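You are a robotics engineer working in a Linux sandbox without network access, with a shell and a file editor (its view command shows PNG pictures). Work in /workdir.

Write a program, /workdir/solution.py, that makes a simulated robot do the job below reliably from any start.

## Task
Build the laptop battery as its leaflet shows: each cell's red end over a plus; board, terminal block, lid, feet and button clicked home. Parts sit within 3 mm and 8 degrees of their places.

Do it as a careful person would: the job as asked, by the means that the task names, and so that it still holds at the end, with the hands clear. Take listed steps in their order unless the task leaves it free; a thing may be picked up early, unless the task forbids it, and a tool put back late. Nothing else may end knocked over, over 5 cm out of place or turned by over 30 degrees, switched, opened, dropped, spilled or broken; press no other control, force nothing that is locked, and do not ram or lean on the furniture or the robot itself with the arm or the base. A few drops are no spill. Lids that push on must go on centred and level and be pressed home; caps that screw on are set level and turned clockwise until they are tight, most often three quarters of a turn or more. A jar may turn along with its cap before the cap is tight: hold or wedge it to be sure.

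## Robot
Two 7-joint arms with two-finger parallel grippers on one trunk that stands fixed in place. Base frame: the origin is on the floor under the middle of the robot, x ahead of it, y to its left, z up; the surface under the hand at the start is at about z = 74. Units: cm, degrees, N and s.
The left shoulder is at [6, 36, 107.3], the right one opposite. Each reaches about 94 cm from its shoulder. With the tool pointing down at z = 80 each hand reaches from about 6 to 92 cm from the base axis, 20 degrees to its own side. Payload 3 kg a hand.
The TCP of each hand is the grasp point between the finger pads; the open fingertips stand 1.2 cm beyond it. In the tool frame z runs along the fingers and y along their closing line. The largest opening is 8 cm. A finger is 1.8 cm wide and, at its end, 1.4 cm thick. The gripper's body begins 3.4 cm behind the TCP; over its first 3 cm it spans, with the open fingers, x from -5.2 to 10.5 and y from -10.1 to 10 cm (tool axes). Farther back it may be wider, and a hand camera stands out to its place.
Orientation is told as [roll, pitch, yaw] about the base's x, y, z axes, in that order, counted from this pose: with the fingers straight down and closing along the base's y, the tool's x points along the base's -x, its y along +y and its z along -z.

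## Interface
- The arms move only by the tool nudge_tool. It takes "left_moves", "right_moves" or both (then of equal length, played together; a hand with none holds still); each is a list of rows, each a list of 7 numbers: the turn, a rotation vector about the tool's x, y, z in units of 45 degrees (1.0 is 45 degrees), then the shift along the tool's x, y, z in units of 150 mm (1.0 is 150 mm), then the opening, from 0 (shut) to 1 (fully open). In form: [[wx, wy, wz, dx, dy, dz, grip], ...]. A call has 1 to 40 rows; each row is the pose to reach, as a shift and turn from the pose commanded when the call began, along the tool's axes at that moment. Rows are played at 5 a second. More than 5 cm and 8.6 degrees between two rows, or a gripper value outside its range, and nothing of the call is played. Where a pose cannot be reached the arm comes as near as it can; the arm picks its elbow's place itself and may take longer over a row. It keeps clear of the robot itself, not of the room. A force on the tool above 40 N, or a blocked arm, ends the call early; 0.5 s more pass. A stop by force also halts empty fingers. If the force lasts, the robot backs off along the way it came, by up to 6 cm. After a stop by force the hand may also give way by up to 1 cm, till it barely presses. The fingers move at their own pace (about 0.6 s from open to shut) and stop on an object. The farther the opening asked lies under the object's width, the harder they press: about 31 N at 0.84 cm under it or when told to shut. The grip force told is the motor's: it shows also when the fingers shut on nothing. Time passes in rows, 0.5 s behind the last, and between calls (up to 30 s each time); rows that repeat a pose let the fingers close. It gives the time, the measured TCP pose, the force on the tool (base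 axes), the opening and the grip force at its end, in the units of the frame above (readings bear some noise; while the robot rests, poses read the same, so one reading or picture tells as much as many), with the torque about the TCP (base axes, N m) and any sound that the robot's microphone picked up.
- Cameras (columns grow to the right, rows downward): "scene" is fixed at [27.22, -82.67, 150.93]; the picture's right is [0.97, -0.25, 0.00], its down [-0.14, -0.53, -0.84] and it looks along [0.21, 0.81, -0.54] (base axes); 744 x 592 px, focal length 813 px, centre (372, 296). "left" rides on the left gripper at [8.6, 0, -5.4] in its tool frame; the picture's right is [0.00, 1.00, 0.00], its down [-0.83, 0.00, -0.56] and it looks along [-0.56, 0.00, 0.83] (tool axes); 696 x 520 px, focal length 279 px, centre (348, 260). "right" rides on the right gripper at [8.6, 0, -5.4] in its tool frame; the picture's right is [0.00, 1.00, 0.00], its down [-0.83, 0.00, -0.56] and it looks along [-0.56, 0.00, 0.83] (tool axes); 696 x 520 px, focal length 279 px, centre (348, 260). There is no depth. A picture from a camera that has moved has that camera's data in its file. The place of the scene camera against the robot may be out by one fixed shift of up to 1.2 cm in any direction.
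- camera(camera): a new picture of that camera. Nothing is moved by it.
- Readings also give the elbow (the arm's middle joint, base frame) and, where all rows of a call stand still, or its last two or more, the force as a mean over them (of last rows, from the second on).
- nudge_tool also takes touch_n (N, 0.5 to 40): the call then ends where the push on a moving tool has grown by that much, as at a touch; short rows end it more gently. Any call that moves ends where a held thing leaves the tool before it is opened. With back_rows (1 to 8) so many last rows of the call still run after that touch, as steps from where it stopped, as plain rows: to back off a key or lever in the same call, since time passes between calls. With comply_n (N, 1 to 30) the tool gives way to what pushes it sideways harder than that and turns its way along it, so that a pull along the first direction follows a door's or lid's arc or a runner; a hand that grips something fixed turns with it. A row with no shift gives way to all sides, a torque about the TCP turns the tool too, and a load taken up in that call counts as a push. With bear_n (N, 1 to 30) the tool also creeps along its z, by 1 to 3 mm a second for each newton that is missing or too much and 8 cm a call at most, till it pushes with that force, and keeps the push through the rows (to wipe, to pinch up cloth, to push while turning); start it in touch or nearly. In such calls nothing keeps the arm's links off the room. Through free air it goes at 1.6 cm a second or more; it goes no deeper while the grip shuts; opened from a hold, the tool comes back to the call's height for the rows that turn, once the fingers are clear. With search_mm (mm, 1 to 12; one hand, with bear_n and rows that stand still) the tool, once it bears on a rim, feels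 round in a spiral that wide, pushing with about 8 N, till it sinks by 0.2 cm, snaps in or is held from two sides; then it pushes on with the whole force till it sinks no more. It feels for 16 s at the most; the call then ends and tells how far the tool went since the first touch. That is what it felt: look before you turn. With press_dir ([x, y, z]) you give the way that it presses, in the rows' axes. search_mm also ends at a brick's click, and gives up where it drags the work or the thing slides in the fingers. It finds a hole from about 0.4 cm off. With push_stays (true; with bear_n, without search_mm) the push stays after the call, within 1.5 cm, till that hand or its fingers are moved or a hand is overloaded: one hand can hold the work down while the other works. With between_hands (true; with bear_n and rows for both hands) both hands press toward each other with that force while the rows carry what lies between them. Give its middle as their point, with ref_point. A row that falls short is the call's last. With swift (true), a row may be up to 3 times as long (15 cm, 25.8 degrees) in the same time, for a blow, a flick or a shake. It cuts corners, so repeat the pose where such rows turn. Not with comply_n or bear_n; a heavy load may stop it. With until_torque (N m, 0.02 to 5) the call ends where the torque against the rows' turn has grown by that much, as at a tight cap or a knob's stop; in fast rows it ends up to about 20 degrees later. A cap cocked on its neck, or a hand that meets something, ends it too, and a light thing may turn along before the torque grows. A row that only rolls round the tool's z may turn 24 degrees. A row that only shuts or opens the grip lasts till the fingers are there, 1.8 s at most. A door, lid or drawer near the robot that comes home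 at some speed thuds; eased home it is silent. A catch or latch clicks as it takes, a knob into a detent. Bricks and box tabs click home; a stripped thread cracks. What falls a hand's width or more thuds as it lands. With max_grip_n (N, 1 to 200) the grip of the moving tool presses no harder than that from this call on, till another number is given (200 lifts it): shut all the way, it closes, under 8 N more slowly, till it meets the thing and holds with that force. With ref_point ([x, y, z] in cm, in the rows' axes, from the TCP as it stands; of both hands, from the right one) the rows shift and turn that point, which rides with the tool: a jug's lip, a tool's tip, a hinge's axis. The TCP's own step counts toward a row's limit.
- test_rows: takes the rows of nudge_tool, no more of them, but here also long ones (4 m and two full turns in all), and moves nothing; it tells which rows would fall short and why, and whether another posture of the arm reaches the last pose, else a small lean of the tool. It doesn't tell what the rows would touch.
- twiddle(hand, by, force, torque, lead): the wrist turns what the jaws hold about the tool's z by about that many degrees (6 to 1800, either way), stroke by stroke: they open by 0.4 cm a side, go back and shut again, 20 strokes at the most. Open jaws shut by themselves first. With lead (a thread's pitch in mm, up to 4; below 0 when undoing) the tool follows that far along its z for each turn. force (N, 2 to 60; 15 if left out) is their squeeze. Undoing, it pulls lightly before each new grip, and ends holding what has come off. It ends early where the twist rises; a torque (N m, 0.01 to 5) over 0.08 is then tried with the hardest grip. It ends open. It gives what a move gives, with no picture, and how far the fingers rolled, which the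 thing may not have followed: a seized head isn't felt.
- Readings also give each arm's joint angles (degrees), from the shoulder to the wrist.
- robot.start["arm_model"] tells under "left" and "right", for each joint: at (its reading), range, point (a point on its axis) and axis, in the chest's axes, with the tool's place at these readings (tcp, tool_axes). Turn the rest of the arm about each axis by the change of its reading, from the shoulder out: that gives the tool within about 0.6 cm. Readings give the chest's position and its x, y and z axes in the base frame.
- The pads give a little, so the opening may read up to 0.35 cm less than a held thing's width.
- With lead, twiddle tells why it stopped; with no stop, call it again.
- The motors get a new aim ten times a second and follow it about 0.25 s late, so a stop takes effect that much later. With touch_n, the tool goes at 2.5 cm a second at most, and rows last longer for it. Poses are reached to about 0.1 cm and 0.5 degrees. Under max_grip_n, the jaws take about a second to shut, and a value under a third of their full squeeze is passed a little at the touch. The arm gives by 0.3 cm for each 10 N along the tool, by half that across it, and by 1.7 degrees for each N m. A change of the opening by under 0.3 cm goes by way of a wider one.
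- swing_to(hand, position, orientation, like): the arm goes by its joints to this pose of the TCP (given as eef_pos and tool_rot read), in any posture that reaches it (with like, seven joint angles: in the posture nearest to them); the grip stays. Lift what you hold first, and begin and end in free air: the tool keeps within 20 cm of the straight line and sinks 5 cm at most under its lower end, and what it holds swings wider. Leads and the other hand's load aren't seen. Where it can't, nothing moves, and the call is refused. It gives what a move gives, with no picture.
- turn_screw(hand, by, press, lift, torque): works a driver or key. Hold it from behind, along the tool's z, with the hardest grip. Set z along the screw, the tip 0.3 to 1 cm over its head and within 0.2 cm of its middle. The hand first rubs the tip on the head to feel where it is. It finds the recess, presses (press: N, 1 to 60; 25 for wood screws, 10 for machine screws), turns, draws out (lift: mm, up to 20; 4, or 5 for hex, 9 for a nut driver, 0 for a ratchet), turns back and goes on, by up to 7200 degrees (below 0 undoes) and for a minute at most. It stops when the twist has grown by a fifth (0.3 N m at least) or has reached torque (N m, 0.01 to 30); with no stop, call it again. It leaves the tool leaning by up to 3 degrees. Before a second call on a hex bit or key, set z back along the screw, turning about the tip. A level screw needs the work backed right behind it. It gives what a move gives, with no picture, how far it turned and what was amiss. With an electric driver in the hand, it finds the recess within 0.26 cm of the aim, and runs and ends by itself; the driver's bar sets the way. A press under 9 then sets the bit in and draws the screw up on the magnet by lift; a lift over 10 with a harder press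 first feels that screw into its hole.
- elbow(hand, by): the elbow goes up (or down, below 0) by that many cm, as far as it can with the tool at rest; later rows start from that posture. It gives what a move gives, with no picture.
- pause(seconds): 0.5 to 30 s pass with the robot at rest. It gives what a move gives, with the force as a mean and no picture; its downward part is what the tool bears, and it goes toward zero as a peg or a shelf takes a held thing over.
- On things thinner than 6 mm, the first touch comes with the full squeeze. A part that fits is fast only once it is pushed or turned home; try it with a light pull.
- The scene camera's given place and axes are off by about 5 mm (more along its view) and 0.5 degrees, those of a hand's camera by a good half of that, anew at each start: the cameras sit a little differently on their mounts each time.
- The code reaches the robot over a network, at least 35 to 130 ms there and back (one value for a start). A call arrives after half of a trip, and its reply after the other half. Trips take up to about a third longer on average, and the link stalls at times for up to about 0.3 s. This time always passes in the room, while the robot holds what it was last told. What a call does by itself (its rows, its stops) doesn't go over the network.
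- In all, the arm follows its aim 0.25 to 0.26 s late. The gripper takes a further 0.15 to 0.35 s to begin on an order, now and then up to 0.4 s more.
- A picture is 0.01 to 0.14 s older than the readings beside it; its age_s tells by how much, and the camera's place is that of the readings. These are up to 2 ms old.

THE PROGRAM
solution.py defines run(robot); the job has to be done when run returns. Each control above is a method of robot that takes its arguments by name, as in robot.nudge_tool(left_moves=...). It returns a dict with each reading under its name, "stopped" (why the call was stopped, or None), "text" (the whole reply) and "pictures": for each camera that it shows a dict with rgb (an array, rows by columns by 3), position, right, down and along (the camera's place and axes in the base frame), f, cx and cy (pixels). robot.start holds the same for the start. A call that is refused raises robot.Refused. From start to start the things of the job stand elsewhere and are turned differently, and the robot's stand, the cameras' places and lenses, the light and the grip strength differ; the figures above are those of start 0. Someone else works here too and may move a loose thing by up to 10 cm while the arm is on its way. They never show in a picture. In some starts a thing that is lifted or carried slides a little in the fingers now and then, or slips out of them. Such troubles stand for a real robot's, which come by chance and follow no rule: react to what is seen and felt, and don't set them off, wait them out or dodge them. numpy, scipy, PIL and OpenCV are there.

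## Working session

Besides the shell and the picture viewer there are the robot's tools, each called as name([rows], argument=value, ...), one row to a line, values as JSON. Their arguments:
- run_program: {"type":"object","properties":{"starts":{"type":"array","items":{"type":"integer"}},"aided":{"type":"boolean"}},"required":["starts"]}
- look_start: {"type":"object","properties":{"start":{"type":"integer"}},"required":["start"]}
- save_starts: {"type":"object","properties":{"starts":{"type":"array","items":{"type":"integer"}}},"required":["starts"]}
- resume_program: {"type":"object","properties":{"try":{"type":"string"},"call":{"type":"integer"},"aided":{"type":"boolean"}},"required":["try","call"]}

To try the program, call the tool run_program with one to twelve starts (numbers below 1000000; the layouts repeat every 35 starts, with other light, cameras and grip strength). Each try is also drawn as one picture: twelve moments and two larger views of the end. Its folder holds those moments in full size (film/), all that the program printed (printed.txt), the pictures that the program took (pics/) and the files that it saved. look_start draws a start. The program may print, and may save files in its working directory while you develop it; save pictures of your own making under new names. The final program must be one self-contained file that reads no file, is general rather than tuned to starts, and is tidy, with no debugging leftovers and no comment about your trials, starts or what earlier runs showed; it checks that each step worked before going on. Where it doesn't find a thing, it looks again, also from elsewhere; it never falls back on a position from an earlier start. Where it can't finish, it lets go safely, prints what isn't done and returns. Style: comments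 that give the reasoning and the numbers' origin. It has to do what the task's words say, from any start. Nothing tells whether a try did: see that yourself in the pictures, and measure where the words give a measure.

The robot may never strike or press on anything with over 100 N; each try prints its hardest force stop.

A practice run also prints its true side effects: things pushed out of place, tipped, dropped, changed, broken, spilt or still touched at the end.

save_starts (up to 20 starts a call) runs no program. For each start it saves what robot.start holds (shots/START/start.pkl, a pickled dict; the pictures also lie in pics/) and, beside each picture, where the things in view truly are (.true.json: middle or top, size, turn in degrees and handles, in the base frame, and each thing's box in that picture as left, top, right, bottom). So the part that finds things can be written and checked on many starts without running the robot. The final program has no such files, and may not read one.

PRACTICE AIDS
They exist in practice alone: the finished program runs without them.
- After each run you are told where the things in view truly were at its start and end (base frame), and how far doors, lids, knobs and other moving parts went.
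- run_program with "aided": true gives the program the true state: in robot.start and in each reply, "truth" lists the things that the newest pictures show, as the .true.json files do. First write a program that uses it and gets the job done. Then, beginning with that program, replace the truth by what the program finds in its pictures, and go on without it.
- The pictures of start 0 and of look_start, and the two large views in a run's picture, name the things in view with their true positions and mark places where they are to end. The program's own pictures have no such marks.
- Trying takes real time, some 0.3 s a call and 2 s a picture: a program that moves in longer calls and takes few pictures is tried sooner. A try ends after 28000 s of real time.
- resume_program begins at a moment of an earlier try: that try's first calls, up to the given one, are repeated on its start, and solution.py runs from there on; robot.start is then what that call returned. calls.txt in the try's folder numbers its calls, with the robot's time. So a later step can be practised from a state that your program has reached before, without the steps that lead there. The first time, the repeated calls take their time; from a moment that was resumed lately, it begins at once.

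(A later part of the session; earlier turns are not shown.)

```bash
cd /workdir && cat dev/src/20_kinds.py; ./lg 043 200 100 240 170 | cut -c1-200
```

```text
# ---------------------------------------------------------------------------
# What the things look like. Sizes and marks were measured in close pictures;
# each frame sits at the thing's middle, with z up as it is built in.
# ---------------------------------------------------------------------------

# Tints: log(red / green) and log(blue / green), counted from those of the table top.
GREEN, DEEP_GREEN, RED, ORANGE = (-0.62, -0.12), (-0.8, -0.22), (0.95, 0.0), (0.55, -0.55)
BLUE, PALE_BLUE, GREY, WHITE = (-0.3, 0.4), (-0.18, 0.25), (-0.07, 0.13), (-0.04, 0.06)

UPRIGHT = np.eye(4)
HALF_TURNS = (UPRIGHT, turn(z=180))
ALL_HALF_TURNS = HALF_TURNS + (turn(x=180), turn(y=180))
FLIPS = (UPRIGHT, turn(x=180))
TOPPLED = (turn(y=90), turn(y=-90))


def rectangle(x, y):
    return np.array([(x[0], y[0]), (x[1], y[0]), (x[1], y[1]), (x[0], y[1])], float)


def circle(radius):
    angles = np.linspace(0, 2 * np.pi, 32, endpoint=False)
    return radius * np.c_[np.cos(angles), np.sin(angles)]


def sides_of(outline, height):
    """Start, end and outward normal of each side of a counter-clockwise outline."""
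    points = np.c_[outline, np.full(len(outline), height)]
    return [(a, b, unit(np.cross(b - a, UP))) for a, b in zip(points, np.roll(points, -1, 0))]


# An edge is (start, end, normal of one face, normal of the other, whether it shows as a line
# also where it is not part of the silhouette).
def prism(outline, height):
    sides = sides_of(outline, -height / 2)
    edges = [(a, b, out, -UP, True) for a, b, out in sides]
    edges += [(a, b, out, UP, True) for a, b, out in sides_of(outline, height / 2)]
    return edges + [(a, a + height * UP, out, sides[i - 1][2], len(outline) == 4)
                    for i, (a, _, out) in enumerate(sides)]


def cuboid(x, y, z):
    return prism(rectangle((-x / 2, x / 2), (-y / 2, y / 2)), z)


def drawn(outline, height):
    """A mark on the upper face."""
    return [(a, b, UP, UP, True) for a, b, _ in sides_of(outline, height)]


def band(outline, height):
    """A line around the sides."""
    return [(a, b, out, out, True) for a, b, out in sides_of(outline, height)]


def turned(edges, *turns):
    return [(*carry(pose, edge[:4]), edge[4]) for pose in turns for edge in edges]


@dataclass(eq=False)
class Kind:
    """The shape and looks of one sort of thing, and how it may be gripped."""
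    name: str
    size: tuple
    tints: tuple
    edges: list                   # where pictures show them, which rounded corners and blur shift a little
    postures: tuple = (UPRIGHT,)  # how it can rest, the usual way first
    twins: tuple = HALF_TURNS     # turns after which it fits its place just as well
    axis: int = None              # the axis of a round thing
    pinch: tuple = (1,)           # along which of its axes the fingers have room at its place
    bite: float = 0.0             # how far below its top the fingertips can reach there
    marked_face: int = 0          # 1 or -1 where only a mark on its top or bottom tells the two apart
    mark: float = 0.0             # the roughness halfway between a plain face and that one
    tinted_at: tuple = (-0.6, -0.2, 0.2, 0.6)  # shares of its half sizes where its tints are looked for

    @cached_property
    def half(self):
        return np.array(self.size) / 2

    @cached_property
    def dots(self):
        """Points along the edges: place, direction, the two faces' normals, whether always shown."""
        spacing = 0.14 + max(self.size) / 120
        dots = []
        for a, b, one, other, line in self.edges:
            count = max(1, round(norm(b - a) / spacing))
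            dots += [(a + (b - a) * (i + 0.5) / count, unit(b - a), (one, other), line)
                     for i in range(count)]
        return [np.array(column) for column in zip(*dots)]

    @cached_property
    def core(self):
        """Points well inside it, which any view sees in its tints."""
        return np.array(list(itertools.product(self.tinted_at, repeat=3))) * self.half

    def likeness(self, tones):
        """1 for its own tints, falling to 0; strong tints vary more with the light."""
        return np.max([np.exp(-0.5 * ((tones[..., 1:] - tint) ** 2).sum(-1)
                              / (0.05 + 0.3 * norm(tint)) ** 2) for tint in self.tints], axis=0)

    def extent(self, pose, direction=UP):
        """How far it reaches from its middle along this direction."""
        share = abs(direction @ pose[:3, :3]) * self.half
        if self.axis is None:
            return share.sum()
        return share[self.axis] + norm(np.delete(share, self.axis))


# The outline of the metal strip on both faces of a plate.
NICKEL = [(0.5, -2.2), (0.5, -1.2), (0.26, -1.2), (0.26, 1.2), (0.5, 1.2), (0.5, 2.2)]
NICKEL = np.r_[NICKEL, np.negative(NICKEL)]
LID_TOP = 0.63         # above the lid's middle
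LABEL = rectangle((-3.22, 6.02), (-2.12, 2.12))
TRAY_RIM = 1.93        # above the table, like all heights in the tray's frame
RIB_TOP = 1.79         # of the rib between the two rows of cells
CHIPS = [rectangle((-0.68, 0.17), (y - 0.5, y + 0.5)) for y in (-1.0, 1.0)]
GOLD_FINGERS = [rectangle((0.4, 0.88), (y - 0.11, y + 0.11)) for y in np.linspace(-1.8, 1.8, 10)]
BOARD_PRINT = turned([edge for mark in CHIPS + GOLD_FINGERS for edge in drawn(mark, 0.08)],
                     *(twin @ turn(y=90) for twin in HALF_TURNS))
# Spans and top of the tray's floor, ribs, two sockets and walls, and of the jig's corners.
TRAY_BUILD = [((-13.6, 13.6), (-2.9, 2.9), 1.1), ((-13.6, 9.0), (-0.72, 0.72), RIB_TOP),
              ((10.0, 10.7), (-2.5, 2.5), 1.7), ((11.66, 13.2), (-2.03, 2.03), 1.7),
              *(((-13.6, 13.6), (2.66 * side, 2.9 * side), TRAY_RIM) for side in (-1, 1)),
              *(((13.3 * end, 14.4 * end), (-3.6, 3.6), TRAY_RIM) for end in (-1, 1)),
              *(((11.6 * end, 14.4 * end), (2.9 * side, 3.6 * side), 1.8)
                for end in (-1, 1) for side in (-1, 1))]
# The middles of the pluses on the tray's floor, and the outline of one.
PLUSES = np.array([(x, y, 1.12) for x in (-7.2, 0.0, 7.2) for y in (-1.7, 1.7)])
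PLUS = np.concatenate([carry(turn(z=yaw), [(0.6, -0.17, 0), (0.6, 0.17, 0), (0.17, 0.17, 0)])
                       for yaw in (0, 90, 180, 270)])

PLATE = Kind("contact plate", (0.48, 5.2, 1.86), (WHITE,),
             cuboid(0.49, 5.17, 1.81) + turned(drawn(NICKEL, 0.24), *TOPPLED),
             (UPRIGHT, turn(y=90)), ALL_HALF_TURNS, pinch=(0, 1), bite=0.85)
CELL = Kind("cell", (6.5, 1.8, 1.8), (GREEN, RED),
            turned(prism(circle(0.905), 6.44) + band(circle(0.905), 2.17), turn(y=90)),
            twins=(UPRIGHT,), axis=0, bite=1.72)
BOARD = Kind("board", (0.2, 4.4, 1.8), (GREEN, DEEP_GREEN), cuboid(0.16, 4.38, 1.76) + BOARD_PRINT,
             (UPRIGHT, turn(y=90)), bite=0.75, tinted_at=(-0.8, 0.0, 0.8))
BLOCK = Kind("terminal block", (1.0, 3.6, 2.35), (BLUE,), cuboid(1.0, 3.6, 2.23),
             (UPRIGHT, turn(y=90), turn(x=90)), bite=1.1, marked_face=1, mark=0.1)
LID = Kind("lid", (27.2, 5.8, 1.26), (GREY,),
           cuboid(27.16, 5.78, 1.22) + drawn(LABEL, LID_TOP)
           + drawn(rectangle((-7.51, -4.89), (-0.82, 0.82)), 0.91)   # the button's socket
           + drawn(rectangle((-7.24, -5.16), (-0.54, 0.54)), 0.89)
           + drawn(rectangle((11.84, 12.97), (-1.88, 1.88)), 0.6),   # the window
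           twins=(UPRIGHT,), bite=1.0)
SOCKET_AT, SOCKET_LENGTH = (-6.2, 0.0, LID_TOP), 2.62
FOOT = Kind("foot", (1.6, 1.6, 0.95), (GREY,), prism(circle(0.79), 0.92),
            (UPRIGHT, turn(y=90)), tuple(turn(z=yaw) for yaw in range(0, 360, 45)),
            axis=2, pinch=(0, 1), bite=0.65, marked_face=-1, mark=0.03)
BUTTON = Kind("button", (2.0, 1.0, 1.26), (ORANGE,), cuboid(2.0, 1.0, 1.18),
              (UPRIGHT, turn(x=90), turn(y=90)), pinch=(1, 0), bite=0.7, marked_face=1, mark=0.015)
TRAY = Kind("tray", (27.2, 5.8, 2 * TRAY_RIM), (GREY,),
            drawn(rectangle((-13.56, 13.64), (-2.9, 2.9)), TRAY_RIM - 0.03)
            + drawn(rectangle((-13.29, 13.37), (-2.66, 2.66)), TRAY_RIM)
            + drawn(rectangle((11.66, 13.2), (-2.03, 2.03)), 1.68)   # the block's socket
            + [edge for plus in PLUSES for edge in drawn((PLUS + plus)[:, :2], plus[2])])
STAND = Kind("board stand", (20.0, 7.0, 0.5), (PALE_BLUE,), cuboid(19.9, 6.9, 0.5))
REST = Kind("cell rest", (8.4, 24.0, 0.4), (WHITE,), cuboid(8.4, 24.0, 0.4))
LEAFLET = Kind("leaflet", (42.0, 29.7, 0.3), (WHITE,), cuboid(42.0, 29.7, 0.3), (turn(x=60),))


@dataclass(eq=False)
class Seat:
    """Where a part belongs, in the frame of what it is built into."""
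    kind: Kind
    host: Kind
    place: tuple
    entry: float           # how high above its place it first meets its neighbours
    fall: float = 0.03     # from how high above it the part finds the rest of the way alone
    click: bool = False


LID_SEAT = Seat(LID, TRAY, (0.04, 0, 2.63), 1.5, click=True)
# The leaflet's steps. A cell's frame has x towards its red end, and so towards its plus.
SEATS = [*(Seat(PLATE, TRAY, (x, 0, 2.03), 0.85) for x in (-12.97, -5.78, 1.4, 8.58)),
         *(Seat(CELL, TRAY, (x, y, 2.0), 1.9, 0.95) for x in (-9.4, -2.2, 5.0) for y in (1.67, -1.67)),
         Seat(BOARD, TRAY, (10.36, 0, 2.0), 0.75, 0.45, click=True),
         Seat(BLOCK, TRAY, (12.44, 0, 2.28), 0.75, click=True),
         LID_SEAT,
         *(Seat(FOOT, LID, (x, 0, LID_TOP + 0.48), 0.6, click=True) for x in (-10.8, 8.4)),
         Seat(BUTTON, LID, (-6.2, 0, LID_TOP + 0.63), 0.35, click=True)]


  . 100 t183  [57.64 15.62 91.03] [-0.1 0.3 71.3] F [0.5 0.2 -0.4] w 5.09   | plate [ 0.5 -0.   1.3] tilt 26
  . 101 t184 {'hand': 'left' 'like': [66.0 20.0 -45.0 125.0 21.0 42.0 78.0]} [57.6 15.6 92.0] [-0.2 0.3 71.4] F [0.2 0.0 -0.5] w 5.09   | plate [ 0.4 -0.   1.3] tilt 26
  . 102 t190  [63.61 14.25 80.53] [0.0 -25.2 -89.9] F [-0.2 -0.4 0.2] w 5.09   | plate [ 0.5 -0.   1.4] tilt 1
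HELD contact plate [ 0.52 -0.01  1.36] [-0.02  0.01  0.06  0.04  1.93  0.01] 0.54 wide [-0.07  0.    0.09 -0.06  3.53  0.07] 0.55
  . 104 t191 T8.0 [63.72 14.23 78.55] [-0.1 -23.0 -90.3] F [0.5 0.6 0.0] w 5.09   | plate [ 0.4 -0.   1.4] tilt 3
  . 105 t192  [63.74 14.22 78.57] [-0.1 -23.0 -90.3] F [0.3 0.6 0.5] w 5.09   | plate [ 0.5 -0.   1.4] tilt 3
  . 106 t193  [63.72 14.3 78.62] [-0.2 -23.5 -89.8] F [-0.2 -0.1 -0.9] w 5.09   | plate [ 0.5 -0.   1.3] tilt 2
  . 107 t194  [63.69 14.2 78.63] [-0.2 -23.5 -89.8] F [0.2 0.1 0.5] w 5.09   | plate [0.5 0.  1.4] tilt 2
  . 108 t195  [63.79 14.16 78.62] [-0.1 -23.0 -89.8] F [0.4 0.8 0.4] w 5.09   | plate [0.5 0.  1.3] tilt 3
  . 109 t196  [63.73 14.18 78.59] [-0.1 -23.0 -89.8] F [0.4 -0.3 0.6] w 5.09   | plate [ 0.5 -0.   1.3] tilt 3
  . 110 t199 T4.0 [63.73 14.17 77.51] [0.2 -23.7 -90.5] F [-0.4 0.0 2.5] w 5.09   | plate [0.5 0.1 1.3] tilt 2
LOWERED contact plate 0.01 0
  . 111 t201  [63.74 14.17 77.31] [0.1 -23.7 -90.4] F [-0.6 -0.9 -0.4] w 5.74   | plate [ 0.5 -0.   1.2] tilt 0
  . 112 t202  [63.71 14.25 79.58] [0.2 -23.7 -90.4] F [0.1 0.1 -1.2] w 5.74   | plate [ 0.6 -0.   1.2] tilt 14
THERE contact plate False 1 1.0 [-0.1  -0.02  0.07 -0.04 -0.2   0.32] 0.16 0.57 True
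PRINT Looking again as the contact plate is not seen in its place.
  . 114 t203  [63.77 14.25 81.62] [0.3 -23.7 -90.4] F [0.1 0.4 -0.7] w 5.35 the held thing left the tool
PRINT Looking again as the hand did not rise (stopped the held thing left the tool).
  . 115 t205  [63.71 14.18 82.62] [0.3 -23.7 -90.4] F [-0.7 -1.1 0.0] w 5.56   
  . 116 t206  [69.6 6.9 87.88] [0.1 11.8 -90.4] F [-0.1 0.0 -0.1] w 7.96   
  . 118 t208  [60.56 12.18 87.93] [-0.1 11.9 -90.4] F [0.6 -0.6 -0.1] w 7.96   
  . 120 t210  [60.59 1.68 87.86] [-0.1 11.9 -90.4] F [0.0 -0.1 0.1] w 7.96   
THERE lid False 1 0.3 [ 0.01 -0.02 -0.    0.05 -0.03 -0.04] 0.9 0.93 True
THERE terminal block False 1 0.3 [-0.02  0.01 -0.01 -0.01  0.1   0.29] 0.67 0.67 True
THERE board False 1 0.3 [ 0.01 -0.    0.    0.02  0.06 -0.05] 0.85 0.65 True
THERE foot False 1 0.3 [ 0.03  0.02 -0.   -0.04 -0.02  0.  ] 0.68 0.94 True
THERE contact plate True 1 0.3 [ 0.02  0.05 -0.    0.01 -0.03  1.46] 0.47 0.52 True
  . 122 t217  [64.11 7.25 84.94] [-0.3 25.2 -90.4] F [0.1 -0.2 -0.2] w 7.96   
  . 124 t219  [71.96 13.99 86.46] [0.1 12.2 -90.5] F [0.1 1.2 -1.0] w 7.96   
  . 126 t220  [63.43 21.45 86.22] [-0.2 11.8 -90.6] F [0.1 0.5 0.0] w 7.96   
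  . 128 t222  [55.61 13.18 86.57] [0.2 12.0 -90.5] F [0.3 -0.4 -0.6] w 7.96   
EXAMINED contact plate [63.83 20.82 76.15] 0.82 [63.88 20.81 76.17] [0.   0.02 1.  ] 0.83
PLAN contact plate True 0.26 [63.88 20.83 77.49 -0.93  0.03  0.    1.28] 0.48
  . 130 t229  [63.83 20.75 79.4] [-1.1 0.1 1.4] F [-0.8 -0.4 -0.4] w 1.93   
THERE contact plate False 1 0.3 [ 0.03 -0.04  0.03  0.21 -0.27  0.07] 0.79 0.98 True
  . 132 t230 T8.0 [63.83 20.82 78.94] [-1.1 0.1 1.4] F [-0.2 0.2 0.2] w 1.93   
  . 133 t234 T4.0 [63.91 20.89 77.45] [-1.2 -0.3 1.4] F [-0.9 0.5 0.3] w 1.93   | plate [ 0.  -0.1  1.2] tilt 2
  . 134 t235  [63.91 20.89 77.46] [-1.2 -0.3 1.4] F [0.4 -0.1 0.2] w 0.39   | plate [ 0.  -0.1  1.2] tilt 2
  . 135 t237  [63.91 20.86 80.26] [-1.2 -0.3 1.4] F [-0.2 0.3 0.2] w 0.39   | plate [ 0.  -0.   1.2] tilt 2
  . 136 t238  [63.89 14.17 80.26] [-0.1 0.0 0.1] F [0.9 -0.2 -0.7] w 0.39   | plate [0.1 0.  1.2] tilt 1
HELD contact plate [-0.01 -0.01  1.27] [ 0.08  0.01 -0.01 -0.15  1.09  0.15] 0.79 wide [ 0.08  0.01  0.03 -0.13  2.71  0.13] 0.81
  . 138 t240 T8.0 [63.86 14.01 78.86] [0.2 0.8 -0.4] F [0.7 0.0 1.0] w 0.39 TOUCH| plate [ 0.  -0.   1.2] tilt 1
PRINT Looking again as something is in the way.
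  . 139 t242  [63.82 14.05 80.17] [0.2 0.9 -0.4] F [0.1 -0.7 -0.4] w 0.39   | plate [0.1 0.  1.2] tilt 1
  . 140 t243  [63.75 20.82 80.37] [-1.3 0.5 1.5] F [-0.3 0.4 0.4] w 0.39   | plate [0.  0.  1.2] tilt 2
  . 141 t248 T2.0 [63.87 20.84 78.6] [-1.3 0.5 1.5] F [0.1 -0.4 -0.3] w 0.39   | plate [ 0.1 -0.   1.2] tilt 2
  . 142 t250 T2.0 [63.93 20.82 77.52] [-1.1 1.0 1.0] F [-0.2 0.4 -0.2] w 0.39 TOUCH| plate [0.1 0.  1.2] tilt 2
  . 143 t252  [63.93 20.82 77.52] [-1.1 1.0 1.0] F [-0.5 0.4 0.3] w 1.18   | plate [0.1 0.  1.2] tilt 2
  . 144 t253  [63.88 20.69 79.41] [-1.1 1.0 1.0] F [-0.4 -0.4 -0.5] w 1.18   
  . 145 t254  [63.79 20.67 81.48] [-1.1 1.0 1.0] F [-0.5 0.7 0.2] w 1.18   
  . 146 t256  [71.15 13.0 86.63] [0.1 11.6 1.3] F [-0.1 -0.1 0.3] w 8.02   
  . 148 t258  [76.94 23.78 84.97] [0.2 25.3 31.2] F [0.2 -0.3 0.4] w 8.02   
  . 150 t260  [69.71 32.48 86.54] [0.1 11.9 31.3] F [-1.0 0.2 0.3] w 8.02   
  . 152 t261  [62.3 24.39 86.57] [0.1 11.9 31.3] F [-0.6 0.0 0.0] w 8.02   
EXAMINED contact plate [63.92 20.78 76.25] 0.0 [63.82 20.8  76.19] [0.   0.02 1.  ] 0.83
  . 154 t266  [76.08 17.83 87.92] [-0.3 12.1 31.1] F [0.7 0.4 0.2] w 8.02   
  . 156 t267  [67.07 23.18 87.85] [-0.3 12.0 31.1] F [-0.2 0.2 -0.3] w 8.02   
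  . 158 t269  [67.28 12.41 87.82] [0.4 12.1 31.3] F [-0.2 -0.2 -0.1] w 8.02   
THERE lid False 1 0.3 [ 0.01 -0.   -0.01  0.18 -0.02  0.01] 0.89 0.93 True
THERE cell False 1 0.3 [-0.02  0.01 -0.02  0.    0.06 -0.44] 0.75 0.88 True
THERE contact plate False 3 0.3 [ 0.    0.   -0.   -0.04  0.41  0.01] 0.77 0.89 True
THERE contact plate True 1 0.3 [-0.04  0.12 -0.   -0.02 -0.02  1.08] 0.3 0.86 True
THERE contact plate True 2 0.3 [ 0.04  0.07 -0.01  0.06 -0.47  1.2 ] 0.36 0.54 True
PLAN contact plate True 0.59 [63.82 20.83 77.51 -1.3   0.05  0.    1.08] 0.48
  . 160 t271  [63.88 20.66 79.71] [-1.2 -0.1 1.0] F [0.6 0.5 -0.1] w 1.87   
THERE contact plate False 1 0.3 [ 0.05 -0.03  0.03  0.19 -0.09  0.06] 0.81 0.98 True
  . 162 t273 T8.0 [63.67 20.92 78.98] [-1.2 0.0 1.0] F [-0.6 -0.5 -0.7] w 1.87   
  . 163 t274  [63.77 20.91 78.98] [-1.8 -0.4 1.0] F [1.1 -0.5 -0.4] w 1.87   
  . 164 t274  [63.8 20.94 78.91] [-1.2 0.0 1.5] F [0.8 -0.4 -0.7] w 1.87   
  . 165 t275  [63.76 20.82 78.91] [-1.7 0.1 1.0] F [0.4 -0.1 -0.9] w 1.87   
  . 166 t279 T4.0 [63.81 20.87 77.57] [-1.2 0.0 1.0] F [-0.4 0.6 0.3] w 1.87   | plate [ 0.  -0.   1.3] tilt 2
  . 167 t280  [63.8 20.87 77.58] [-1.4 -0.5 1.0] F [0.3 -1.0 0.4] w 0.38   | plate [ 0.  -0.   1.3] tilt 2
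  . 168 t282  [63.8 20.83 80.48] [-1.3 -0.2 1.0] F [0.3 -0.1 -0.4] w 0.38   | plate [ 0.  -0.   1.3] tilt 2
  . 169 t286  [63.76 15.99 80.33] [-0.1 0.0 -129.0] F [0.3 0.1 -0.2] w 0.38   | plate [-0.  -0.1  1.3] tilt 1
  . 170 t288  [63.66 14.27 80.3] [0.0 -0.2 -179.8] F [-0.1 0.5 0.5] w 0.38   | plate [-0.1 -0.   1.3] tilt 0
HELD contact plate [ 0.02 -0.01  1.35] [-0.01  0.01  0.02 -0.03  0.53  0.02] 0.67 wide [ 0.18  0.01 -0.12 -0.05  1.46  0.03] 0.7
  . 172 t290 T8.0 [63.74 14.2 78.98] [0.1 0.2 179.8] F [0.5 -0.4 1.2] w 0.38 TOUCH| plate [-0.  -0.   1.3] tilt 1
PRINT Looking again as something is in the way.
  . 173 t291  [63.82 14.27 80.27] [0.1 0.2 179.7] F [0.3 0.2 -0.3] w 0.38   | plate [-0.   0.1  1.3] tilt 1
  . 174 t295  [63.7 19.01 80.35] [-0.9 -0.2 -49.8] F [-0.3 0.4 -0.7] w 0.38   | plate [-0.   0.   1.3] tilt 1
  . 175 t298  [63.84 20.78 80.38] [-1.3 0.0 0.9] F [-0.9 0.4 -0.3] w 0.38   | plate [-0.1 -0.1  1.3] tilt 2
  . 176 t302 T2.0 [63.78 20.77 78.59] [-1.4 0.0 1.4] F [-0.3 -0.3 0.0] w 0.38   | plate [-0.  -0.   1.3] tilt 2
  . 177 t305 T2.0 [63.81 20.8 77.6] [-1.3 0.0 1.4] F [0.1 1.0 1.6] w 0.38 TOUCH| plate [0.  0.  1.3] tilt 1
  . 178 t306  [63.81 20.8 77.6] [-1.3 0.0 1.4] F [0.0 0.1 0.0] w 1.18   | plate [0.  0.  1.3] tilt 2
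  . 179 t308  [63.84 20.76 79.44] [-1.3 -0.1 1.3] F [-0.3 0.1 0.2] w 1.18   
  . 180 t309  [63.83 20.86 81.42] [-1.3 0.0 1.4] F [0.5 -0.1 -0.6] w 1.18   
  . 181 t310  [71.15 12.95 86.45] [0.0 12.2 1.2] F [-0.1 0.5 0.4] w 8.02   
  . 183 t312  [76.63 23.78 85.1] [0.1 25.1 31.1] F [0.3 0.4 0.2] w 8.02   
  . 185 t314  [69.75 32.54 86.58] [0.0 11.9 31.1] F [-0.4 -0.2 0.0] w 8.02   
  . 187 t316  [62.14 24.25 86.48] [0.0 11.8 31.1] F [-0.1 -0.2 0.5] w 8.02   
EXAMINED contact plate [63.79 20.76 76.25] 0.0 [63.82 20.78 76.21] [0.   0.02 1.  ] 0.83
  . 189 t320  [76.1 17.92 87.94] [0.0 11.9 31.1] F [0.0 -0.3 -0.3] w 8.02   
  . 191 t321  [66.9 23.32 87.89] [0.0 12.1 31.1] F [0.1 0.0 -0.4] w 8.02   
  . 193 t323  [66.91 12.8 87.85] [0.0 12.1 31.1] F [0.5 0.6 0.0] w 8.02   
THERE lid False 1 0.3 [-0.01 -0.01 -0.02  0.11 -0.02 -0.04] 0.89 0.94 True
THERE cell False 1 0.3 [ 0.01 -0.   -0.02  0.    0.06 -0.42] 0.76 0.88 True
THERE contact plate False 3 0.3 [-0.   -0.01 -0.04  0.01  0.31  0.05] 0.76 0.89 True
THERE contact plate True 1 0.3 [-0.03  0.13  0.   -0.03 -0.01  1.77] 0.3 0.85 True
THERE contact plate True 3 0.3 [ 0.01  0.06  0.01  0.05 -0.29  1.34] 0.4 0.64 True
PLAN contact plate True 1.17 [63.94 20.81 77.63 -1.11 13.13  0.    1.25] 0.48
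  . 195 t325  [63.86 20.74 79.89] [-1.4 12.9 1.0] F [0.0 0.8 0.2] w 1.86   
THERE contact plate False 1 0.3 [ 0.02 -0.03  0.01  0.06 -0.19 -0.18] 0.82 0.99 True
  . 197 t326 T8.0 [63.97 20.8 79.06] [-1.4 12.9 1.0] F [0.1 -0.4 -0.6] w 1.86   
  . 198 t330 T4.0 [63.99 20.82 77.64] [-1.4 12.9 1.0] F [0.4 0.0 0.9] w 1.86   | plate [-0.1  0.   1.3] tilt 2
  . 199 t332  [63.98 20.8 77.66] [-1.3 13.2 1.0] F [-0.5 -0.1 0.3] w 0.4   | plate [-0.1  0.   1.4] tilt 2
  . 200 t333  [63.95 20.7 80.41] [-1.3 13.2 1.0] F [0.5 0.0 -0.6] w 0.4   | plate [-0.2  0.   1.4] tilt 2
  . 201 t335  [63.89 14.19 80.5] [-0.2 13.2 0.0] F [0.7 -0.5 -0.4] w 0.4   | plate [-0.1  0.   1.4] tilt 0
HELD contact plate [-0.23 -0.01  1.45] [ 0.07  0.01 -0.01 -0.11  0.47  0.14] 0.73 wide [ 0.12  0.01 -0.06 -0.09  0.99  0.15] 0.75
  . 203 t336 T8.0 [63.9 14.19 78.97] [-0.1 13.6 0.0] F [-2.1 0.5 6.2] w 0.4   | plate [-0.2  0.   1.4] tilt 0
  . 204 t337  [63.96 14.09 78.94] [0.4 13.2 -0.3] F [-1.7 1.6 14.3] w 0.4   | plate [-0.2 -0.   1.3] tilt 0
  . 205 t338  [63.98 14.08 78.93] [-0.1 13.3 -0.4] F [-1.0 0.8 19.4] w 0.4   | plate [-0.1  0.   1.3] tilt 0
  . 206 t339  [63.99 14.06 78.91] [-0.1 13.4 0.1] F [-1.2 0.8 27.5] w 0.4   | plate [-0.1  0.   1.4] tilt 0
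  . 207 t340  [63.97 14.08 78.9] [-0.2 13.3 -0.4] F [1.5 -0.9 31.9] w 0.4   | plate [-0.2  0.   1.4] tilt 0
  . 208 t341  [63.9 14.13 78.89] [0.2 13.3 -0.4] F [3.3 -1.6 34.5] w 0.4   | plate [-0.2 -0.   1.4] tilt 1
  . 209 t342 T4.0 [63.97 14.15 78.96] [0.1 13.5 0.1] F [0.1 0.4 4.2] w 0.4 TOUCH| plate [-0.2 -0.1  1.4] tilt 1
LOWERED contact plate 1.46 0
  . 210 t359 {'bear_n': 9 'search_mm': 3} [63.93 14.43 78.91] [0.1 13.4 -0.4] F [-2.0 0.2 9.2] w 0.4  {'the left tool went since the first touch': [-0.06 0.28 -0.04]} | p
SEARCHED 1.41 0
  . 211 t360  [63.82 14.45 80.02] [0.1 13.4 0.2] F [0.1 -0.1 0.8] w 0.4   | plate [-0.2 -0.1  1.3] tilt 1
  . 212 t361  [63.98 14.39 80.58] [0.1 13.3 -0.3] F [0.4 0.0 1.0] w 0.4   | plate [-0.1  0.   1.3] tilt 1
HELD contact plate [-0.25 -0.01  1.44] [-0.02  0.    0.    0.01  1.62 -0.01] 0.76 wide [-0.01 -0.   -0.01  0.01  2.11 -0.02] 0.75
  . 214 t363 T8.0 [63.92 14.12 78.93] [0.1 15.4 -0.3] F [-0.4 0.4 3.4] w 0.4   | plate [-0.1 -0.   1.3] tilt 1
  . 215 t364  [63.93 14.11 78.9] [0.1 15.2 -0.3] F [-1.5 0.3 9.0] w 0.4   | plate [-0.2 -0.   1.3] tilt 1
  . 216 t365  [63.96 14.08 78.88] [-0.1 14.8 0.2] F [-1.2 1.1 13.8] w 0.4   | plate [-0.2  0.   1.4] tilt 1
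  . 217 t366  [64.0 14.08 78.86] [-0.1 15.2 -0.3] F [-1.8 -0.2 21.4] w 0.4   | plate [-0.2  0.   1.4] tilt 1
  . 218 t367  [63.97 14.1 78.85] [-0.2 14.8 -0.4] F [0.8 -0.5 25.2] w 0.4   | plate [-0.2  0.   1.3] tilt 1
  . 219 t368  [63.95 14.12 78.84] [0.3 15.1 -0.2] F [1.7 -1.7 28.7] w 0.4   | plate [-0.2 -0.   1.3] tilt 1
  . 220 t369 T4.0 [63.98 14.15 78.92] [0.2 15.0 -0.3] F [0.4 1.3 2.7] w 0.4 TOUCH| plate [-0.2  0.   1.3] tilt 1
LOWERED contact plate 1.42 0
  . 221 t386 {'bear_n': 9 'search_mm': 3} [63.66 14.05 78.5] [0.5 16.7 -0.3] F [-1.8 2.1 6.0] w 0.4  {'the left tool went since the first touch': [-0.33 -0.08 -0.41]} | p
SEARCHED 1.0 0
  . 222 t387  [63.58 13.91 80.22] [0.4 16.5 -0.3] F [-0.8 0.7 -0.1] w 0.4   | plate [-0.2 -0.   1.3] tilt 3
  . 223 t388  [63.65 14.03 80.56] [0.4 16.4 -0.3] F [-0.3 -0.6 -0.8] w 0.4   | plate [-0.1 -0.   1.4] tilt 3
HELD contact plate [-0.25 -0.02  1.44] [-0.    0.01 -0.    0.05  0.02 -0.11] 0.84 wide [ 0.04  0.   -0.04  0.03 -0.29 -0.04] 0.85
  . 225 t389 T8.0 [63.91 14.07 78.71] [0.2 15.5 -0.4] F [-0.4 -0.1 0.0] w 0.4   | plate [-0.1  0.   1.3] tilt 2
  . 226 t390  [63.9 14.08 78.61] [0.2 15.5 0.1] F [0.5 0.3 -0.6] w 0.4   | plate [-0.2  0.   1.3] tilt 2
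  . 227 t391  [63.85 14.09 78.65] [0.0 15.0 0.1] F [-0.7 0.0 -0.7] w 0.4   | plate [-0.2  0.   1.3] tilt 1
  . 228 t393 T4.0 [63.88 14.08 78.48] [0.0 15.0 0.1] F [0.1 -0.2 0.2] w 0.4 TOUCH| plate [-0.2  0.   1.4] tilt 1
LOWERED contact plate 0.98 0
  . 229 t404 {'bear_n': 9 'search_mm': 3} [63.92 13.99 77.62] [1.7 15.0 0.5] F [1.3 -0.4 1.0] w 0.4 it sank and bears again or is held from two sides{'the left tool went 
SEARCHED 0.12 0
  . 230 t406  [63.92 13.99 77.63] [1.7 15.0 0.5] F [-0.2 -0.5 -0.4] w 0.78   | plate [-0.2  0.1  1.6] tilt 0
  . 231 t407  [63.93 14.02 79.68] [1.7 15.0 0.5] F [-0.6 0.3 0.7] w 0.78   
THERE contact plate False 1 1.0 [ 0.02 -0.11  0.05 -0.47  0.62 -0.35] 0.82 0.97 True
  . 233 t411  [63.76 14.1 79.33] [0.0 0.0 -90.0] F [0.1 -0.4 -0.7] w 0.03   
  . 234 t414 T4.0 [63.76 14.16 78.21] [0.0 0.0 -89.9] F [0.1 0.1 0.2] w 0.03 TOUCH| plate [-0.1 -0.1  2.2] tilt 0
FINGERTIP contact plate 0.0 0
  . 235 t415  [63.61 14.21 79.34] [0.0 0.0 -89.9] F [-0.4 0.5 0.2] w 0.03   
PLAN contact plate False 2.18 [ 53.83  44.92  75.94  -2.41  -0.02   0.   -61.51] 1.86
  . 236 t418  [53.83 44.85 79.37] [-2.5 0.0 -61.7] F [0.9 -0.5 -0.1] w 3.3   
THERE contact plate False 1 0.3 [-0.06 -0.   -0.01  0.11  0.03 -0.24] 0.68 0.9 True
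  . 238 t420 T8.0 [53.92 45.01 77.5] [-2.2 -0.3 -61.7] F [0.4 0.7 -0.7] w 3.3   
  . 239 t424 T2.0 [53.79 44.97 75.83] [-2.2 -0.3 -61.7] F [0.0 -0.1 0.1] w 3.3   | plate [-0.2  0.1  1.2] tilt 94
  . 240 t426  [53.8 44.99 75.82] [-2.5 -0.7 -61.7] F [-0.5 0.6 0.1] w 1.73   | plate [-0.2 -0.   1.1] tilt 96
```

```bash
cd /workdir && ./lg 043 200 50 100 170 | cut -c1-170 | grep -v "THERE \(cell\|lid\|board\|foot\|button\|term\)"; ls runs/043/*200*/ | head; ls runs/043/*200*/pics | head -80 | tr '\n' ' '
```

```text
  . 50 t79  [69.4 -8.82 76.35] [-0.2 -0.1 -32.2] F [0.5 0.2 1.4] w 0.41   | plate [ 0.1 -0.   1.3] tilt 1
  . 51 t80  [69.41 -8.83 79.92] [-0.2 -0.1 -32.2] F [0.2 -0.2 -0.5] w 0.41   | plate [ 0.1 -0.   1.4] tilt 1
  . 52 t84  [65.78 16.18 79.81] [-0.2 0.0 -11.0] F [-0.9 0.8 0.1] w 0.4   | plate [0.1 0.  1.4] tilt 1
  . 53 t87  [63.71 28.45 79.81] [-0.1 0.1 0.2] F [-0.2 0.1 -0.7] w 0.4   | plate [ 0.  -0.   1.4] tilt 1
HELD contact plate [ 0.01 -0.02  1.42] [ 0.03  0.01  0.03 -0.08  0.78  0.08] 0.79 wide [ 0.04  0.02  0.05 -0.09 -3.13  0.07] 0.81
  . 55 t89 T8.0 [63.72 28.44 78.53] [0.0 0.6 0.2] F [-0.8 0.5 -0.3] w 0.4   | plate [ 0.1 -0.   1.4] tilt 1
  . 56 t90  [63.72 28.45 78.54] [0.0 0.6 -0.3] F [1.0 0.7 0.5] w 0.4   | plate [ 0.1 -0.1  1.3] tilt 1
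  . 57 t90  [63.71 28.52 78.65] [0.1 1.0 0.1] F [0.5 0.1 0.3] w 0.4   | plate [ 0.1 -0.   1.4] tilt 1
  . 58 t91  [63.71 28.51 78.56] [0.1 0.9 0.1] F [0.3 0.0 -0.8] w 0.4   | plate [ 0.1 -0.   1.4] tilt 1
  . 59 t95 T4.0 [63.79 28.55 77.49] [0.1 0.7 -0.3] F [-0.2 0.5 0.6] w 0.4 TOUCH| plate [0.1 0.  1.4] tilt 1
LOWERED contact plate 0.03 0
  . 60 t96  [63.73 28.59 77.48] [0.1 0.7 -0.3] F [-0.7 -0.1 0.9] w 0.78   | plate [0.  0.  1.5] tilt 0
  . 61 t97  [63.69 28.48 78.77] [0.1 0.7 -0.3] F [-0.4 -0.1 -0.1] w 0.78   
THERE contact plate False 1 1.0 [ 0.04  0.14  0.03 -0.28 -0.2  -0.17] 0.84 0.97 True
  . 63 t101  [63.68 28.6 78.61] [-0.1 0.1 -89.8] F [0.4 0.2 -1.0] w 0.01   
  . 64 t103 T4.0 [63.81 28.57 78.22] [-0.1 0.1 -89.8] F [-0.5 -0.7 -0.5] w 0.01 TOUCH| plate [ 0.  -0.1  2.2] tilt 0
FINGERTIP contact plate 0.01 0
  . 65 t104  [63.73 28.6 78.66] [-0.1 0.1 -89.8] F [-0.4 0.6 0.0] w 0.01   
PLAN contact plate True 0.25 [ 43.51  19.38  76.2    0.02  -0.01   0.   -34.  ] 0.48
  . 66 t105  [63.67 28.51 79.3] [-0.1 0.1 -89.8] F [-0.1 -0.3 0.2] w 1.9   
  . 67 t108  [43.38 19.36 79.31] [0.2 0.0 -34.3] F [0.0 0.0 0.1] w 1.9   
THERE contact plate False 1 0.3 [-0.03 -0.04 -0.   -0.16 -0.04 -0.09] 0.75 0.95 True
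  . 69 t109 T8.0 [43.48 19.46 77.74] [0.2 0.0 -34.3] F [0.5 0.6 0.8] w 1.9   
  . 70 t110  [43.56 19.35 77.66] [-0.1 -0.6 -34.3] F [-0.5 0.0 0.1] w 1.9   
  . 71 t114 T4.0 [43.54 19.33 76.09] [-0.3 -0.1 -33.8] F [0.8 0.3 0.3] w 1.9   | plate [0.1 0.  1.2] tilt 0
  . 72 t115  [43.54 19.32 76.09] [0.2 0.1 -33.8] F [0.0 0.3 0.3] w 0.41   | plate [ 0.  -0.   1.1] tilt 1
  . 73 t117  [43.56 19.38 80.3] [0.2 0.1 -33.8] F [0.2 1.0 -0.2] w 0.41   | plate [-0.   0.   1.1] tilt 1
  . 74 t121  [63.7 21.29 80.18] [-0.1 0.2 -0.3] F [0.1 -0.7 -0.1] w 0.39   | plate [-0.   0.   1.2] tilt 1
HELD contact plate [-0.08 -0.01  1.23] [ 0.07  0.01 -0.03  0.11  1.2   0.01] 0.81 wide [ 0.08  0.01 -0.01  0.11  2.71 -0.05] 0.78
  . 76 t122 T8.0 [63.67 21.28 78.41] [0.1 1.2 0.2] F [-0.3 -0.6 0.0] w 0.39   | plate [0.  0.  1.1] tilt 1
  . 77 t123  [63.68 21.29 78.41] [-0.3 1.8 0.2] F [-0.4 0.1 -0.7] w 0.39   | plate [0.  0.  1.1] tilt 2
  . 78 t124  [63.67 21.39 78.37] [0.0 1.4 -0.1] F [0.0 -0.5 0.5] w 0.39   | plate [0.  0.  1.1] tilt 1
  . 79 t125  [63.68 21.4 78.37] [0.0 1.4 -0.1] F [-0.2 -0.3 -0.2] w 0.39   | plate [ 0.1 -0.   1.1] tilt 1
  . 80 t126  [63.68 21.39 78.37] [0.0 1.4 -0.1] F [-0.3 -1.1 0.2] w 0.39   | plate [0.1 0.  1.1] tilt 1
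  . 81 t127  [63.65 21.29 78.39] [0.0 1.4 -0.1] F [-0.4 0.3 0.6] w 0.39   | plate [0.  0.  1.1] tilt 1
  . 82 t129 T4.0 [63.65 21.23 77.76] [0.0 1.4 -0.1] F [0.7 0.3 0.4] w 0.39 TOUCH| plate [ 0.  -0.   1.2] tilt 1
LOWERED contact plate 0.48 0
  . 83 t147 {'bear_n': 9 'search_mm': 3} [63.82 21.38 77.13] [-1.0 0.7 0.8] F [-2.9 -1.7 9.5] w 0.39  {'the left tool went since the first touch': [0.14 0.1 -0.04]} | pla
SEARCHED -0.15 0
  . 84 t149  [63.81 21.38 77.15] [-1.0 0.7 0.9] F [0.7 0.5 0.4] w 0.8   | plate [-0.  -0.1  1.2] tilt 0
  . 85 t150  [63.85 21.54 79.07] [-0.4 0.9 0.3] F [0.4 0.4 0.6] w 0.8   
  . 86 t151  [63.86 21.41 79.48] [-1.2 0.6 0.6] F [-0.3 -0.5 1.1] w 0.8   
THERE contact plate False 1 1.0 [-0.01  0.    0.03 -0.32  0.11  0.4 ] 0.88 0.99 True
  . 88 t154  [63.65 21.28 79.35] [0.2 0.0 -90.2] F [0.1 0.1 -0.5] w 0.02   
  . 89 t158 T4.0 [63.69 21.33 78.22] [0.2 0.0 -90.2] F [0.4 0.4 1.0] w 0.02 TOUCH| plate [-0.   0.1  2.2] tilt 0
FINGERTIP contact plate 0.01 0
  . 90 t159  [63.67 21.36 79.32] [0.2 0.0 -90.2] F [1.3 1.2 -0.1] w 0.02   
PLAN contact plate True 4.45 [ 58.42  52.39  76.39  -0.02 -25.13   0.    98.52] 5.2
  . 91 t163  [59.88 35.12 81.81] [-0.1 -17.2 40.9] F [0.6 -0.5 -0.9] w 6.59   
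  . 92 t165  [58.16 41.22 82.9] [0.2 -25.1 98.5] F [0.2 0.4 -0.6] w 6.59   
  . 93 t167  [58.47 52.31 79.56] [0.2 -25.1 98.5] F [0.4 0.6 0.4] w 6.59   
THERE contact plate False 1 0.3 [ 0.03  0.01  0.02 -0.01  0.28 -1.3 ] 0.66 0.66 True
  . 95 t169 T8.0 [58.36 52.32 77.96] [0.0 -25.6 97.3] F [0.2 -1.1 0.6] w 6.59   
  . 96 t172 T4.0 [58.46 52.46 76.44] [0.0 -25.6 97.3] F [0.1 -0.3 0.1] w 6.59   | plate [0.5 0.  1.5] tilt 0
  . 97 t174  [58.45 52.46 76.43] [0.0 -25.6 97.3] F [0.8 -0.4 -0.6] w 5.09   | plate [0.5 0.  1.4] tilt 0
  . 98 t176  [58.35 52.43 80.35] [0.0 -25.6 97.3] F [-0.5 -1.0 -0.1] w 5.09   | plate [0.5 0.  1.4] tilt 0
  . 99 t180  [57.84 28.74 87.32] [0.0 -9.2 80.7] F [0.0 -0.3 -0.7] w 5.09   | plate [0.5 0.  1.4] tilt 17
  . 100 t183  [57.64 15.62 91.03] [-0.1 0.3 71.3] F [0.5 0.2 -0.4] w 5.09   | plate [ 0.5 -0.   1.3] tilt 26ls: cannot access 'runs/043/*200*/': No such file or directory
ls: cannot access 'runs/043/*200*/pics': No such file or directory
```

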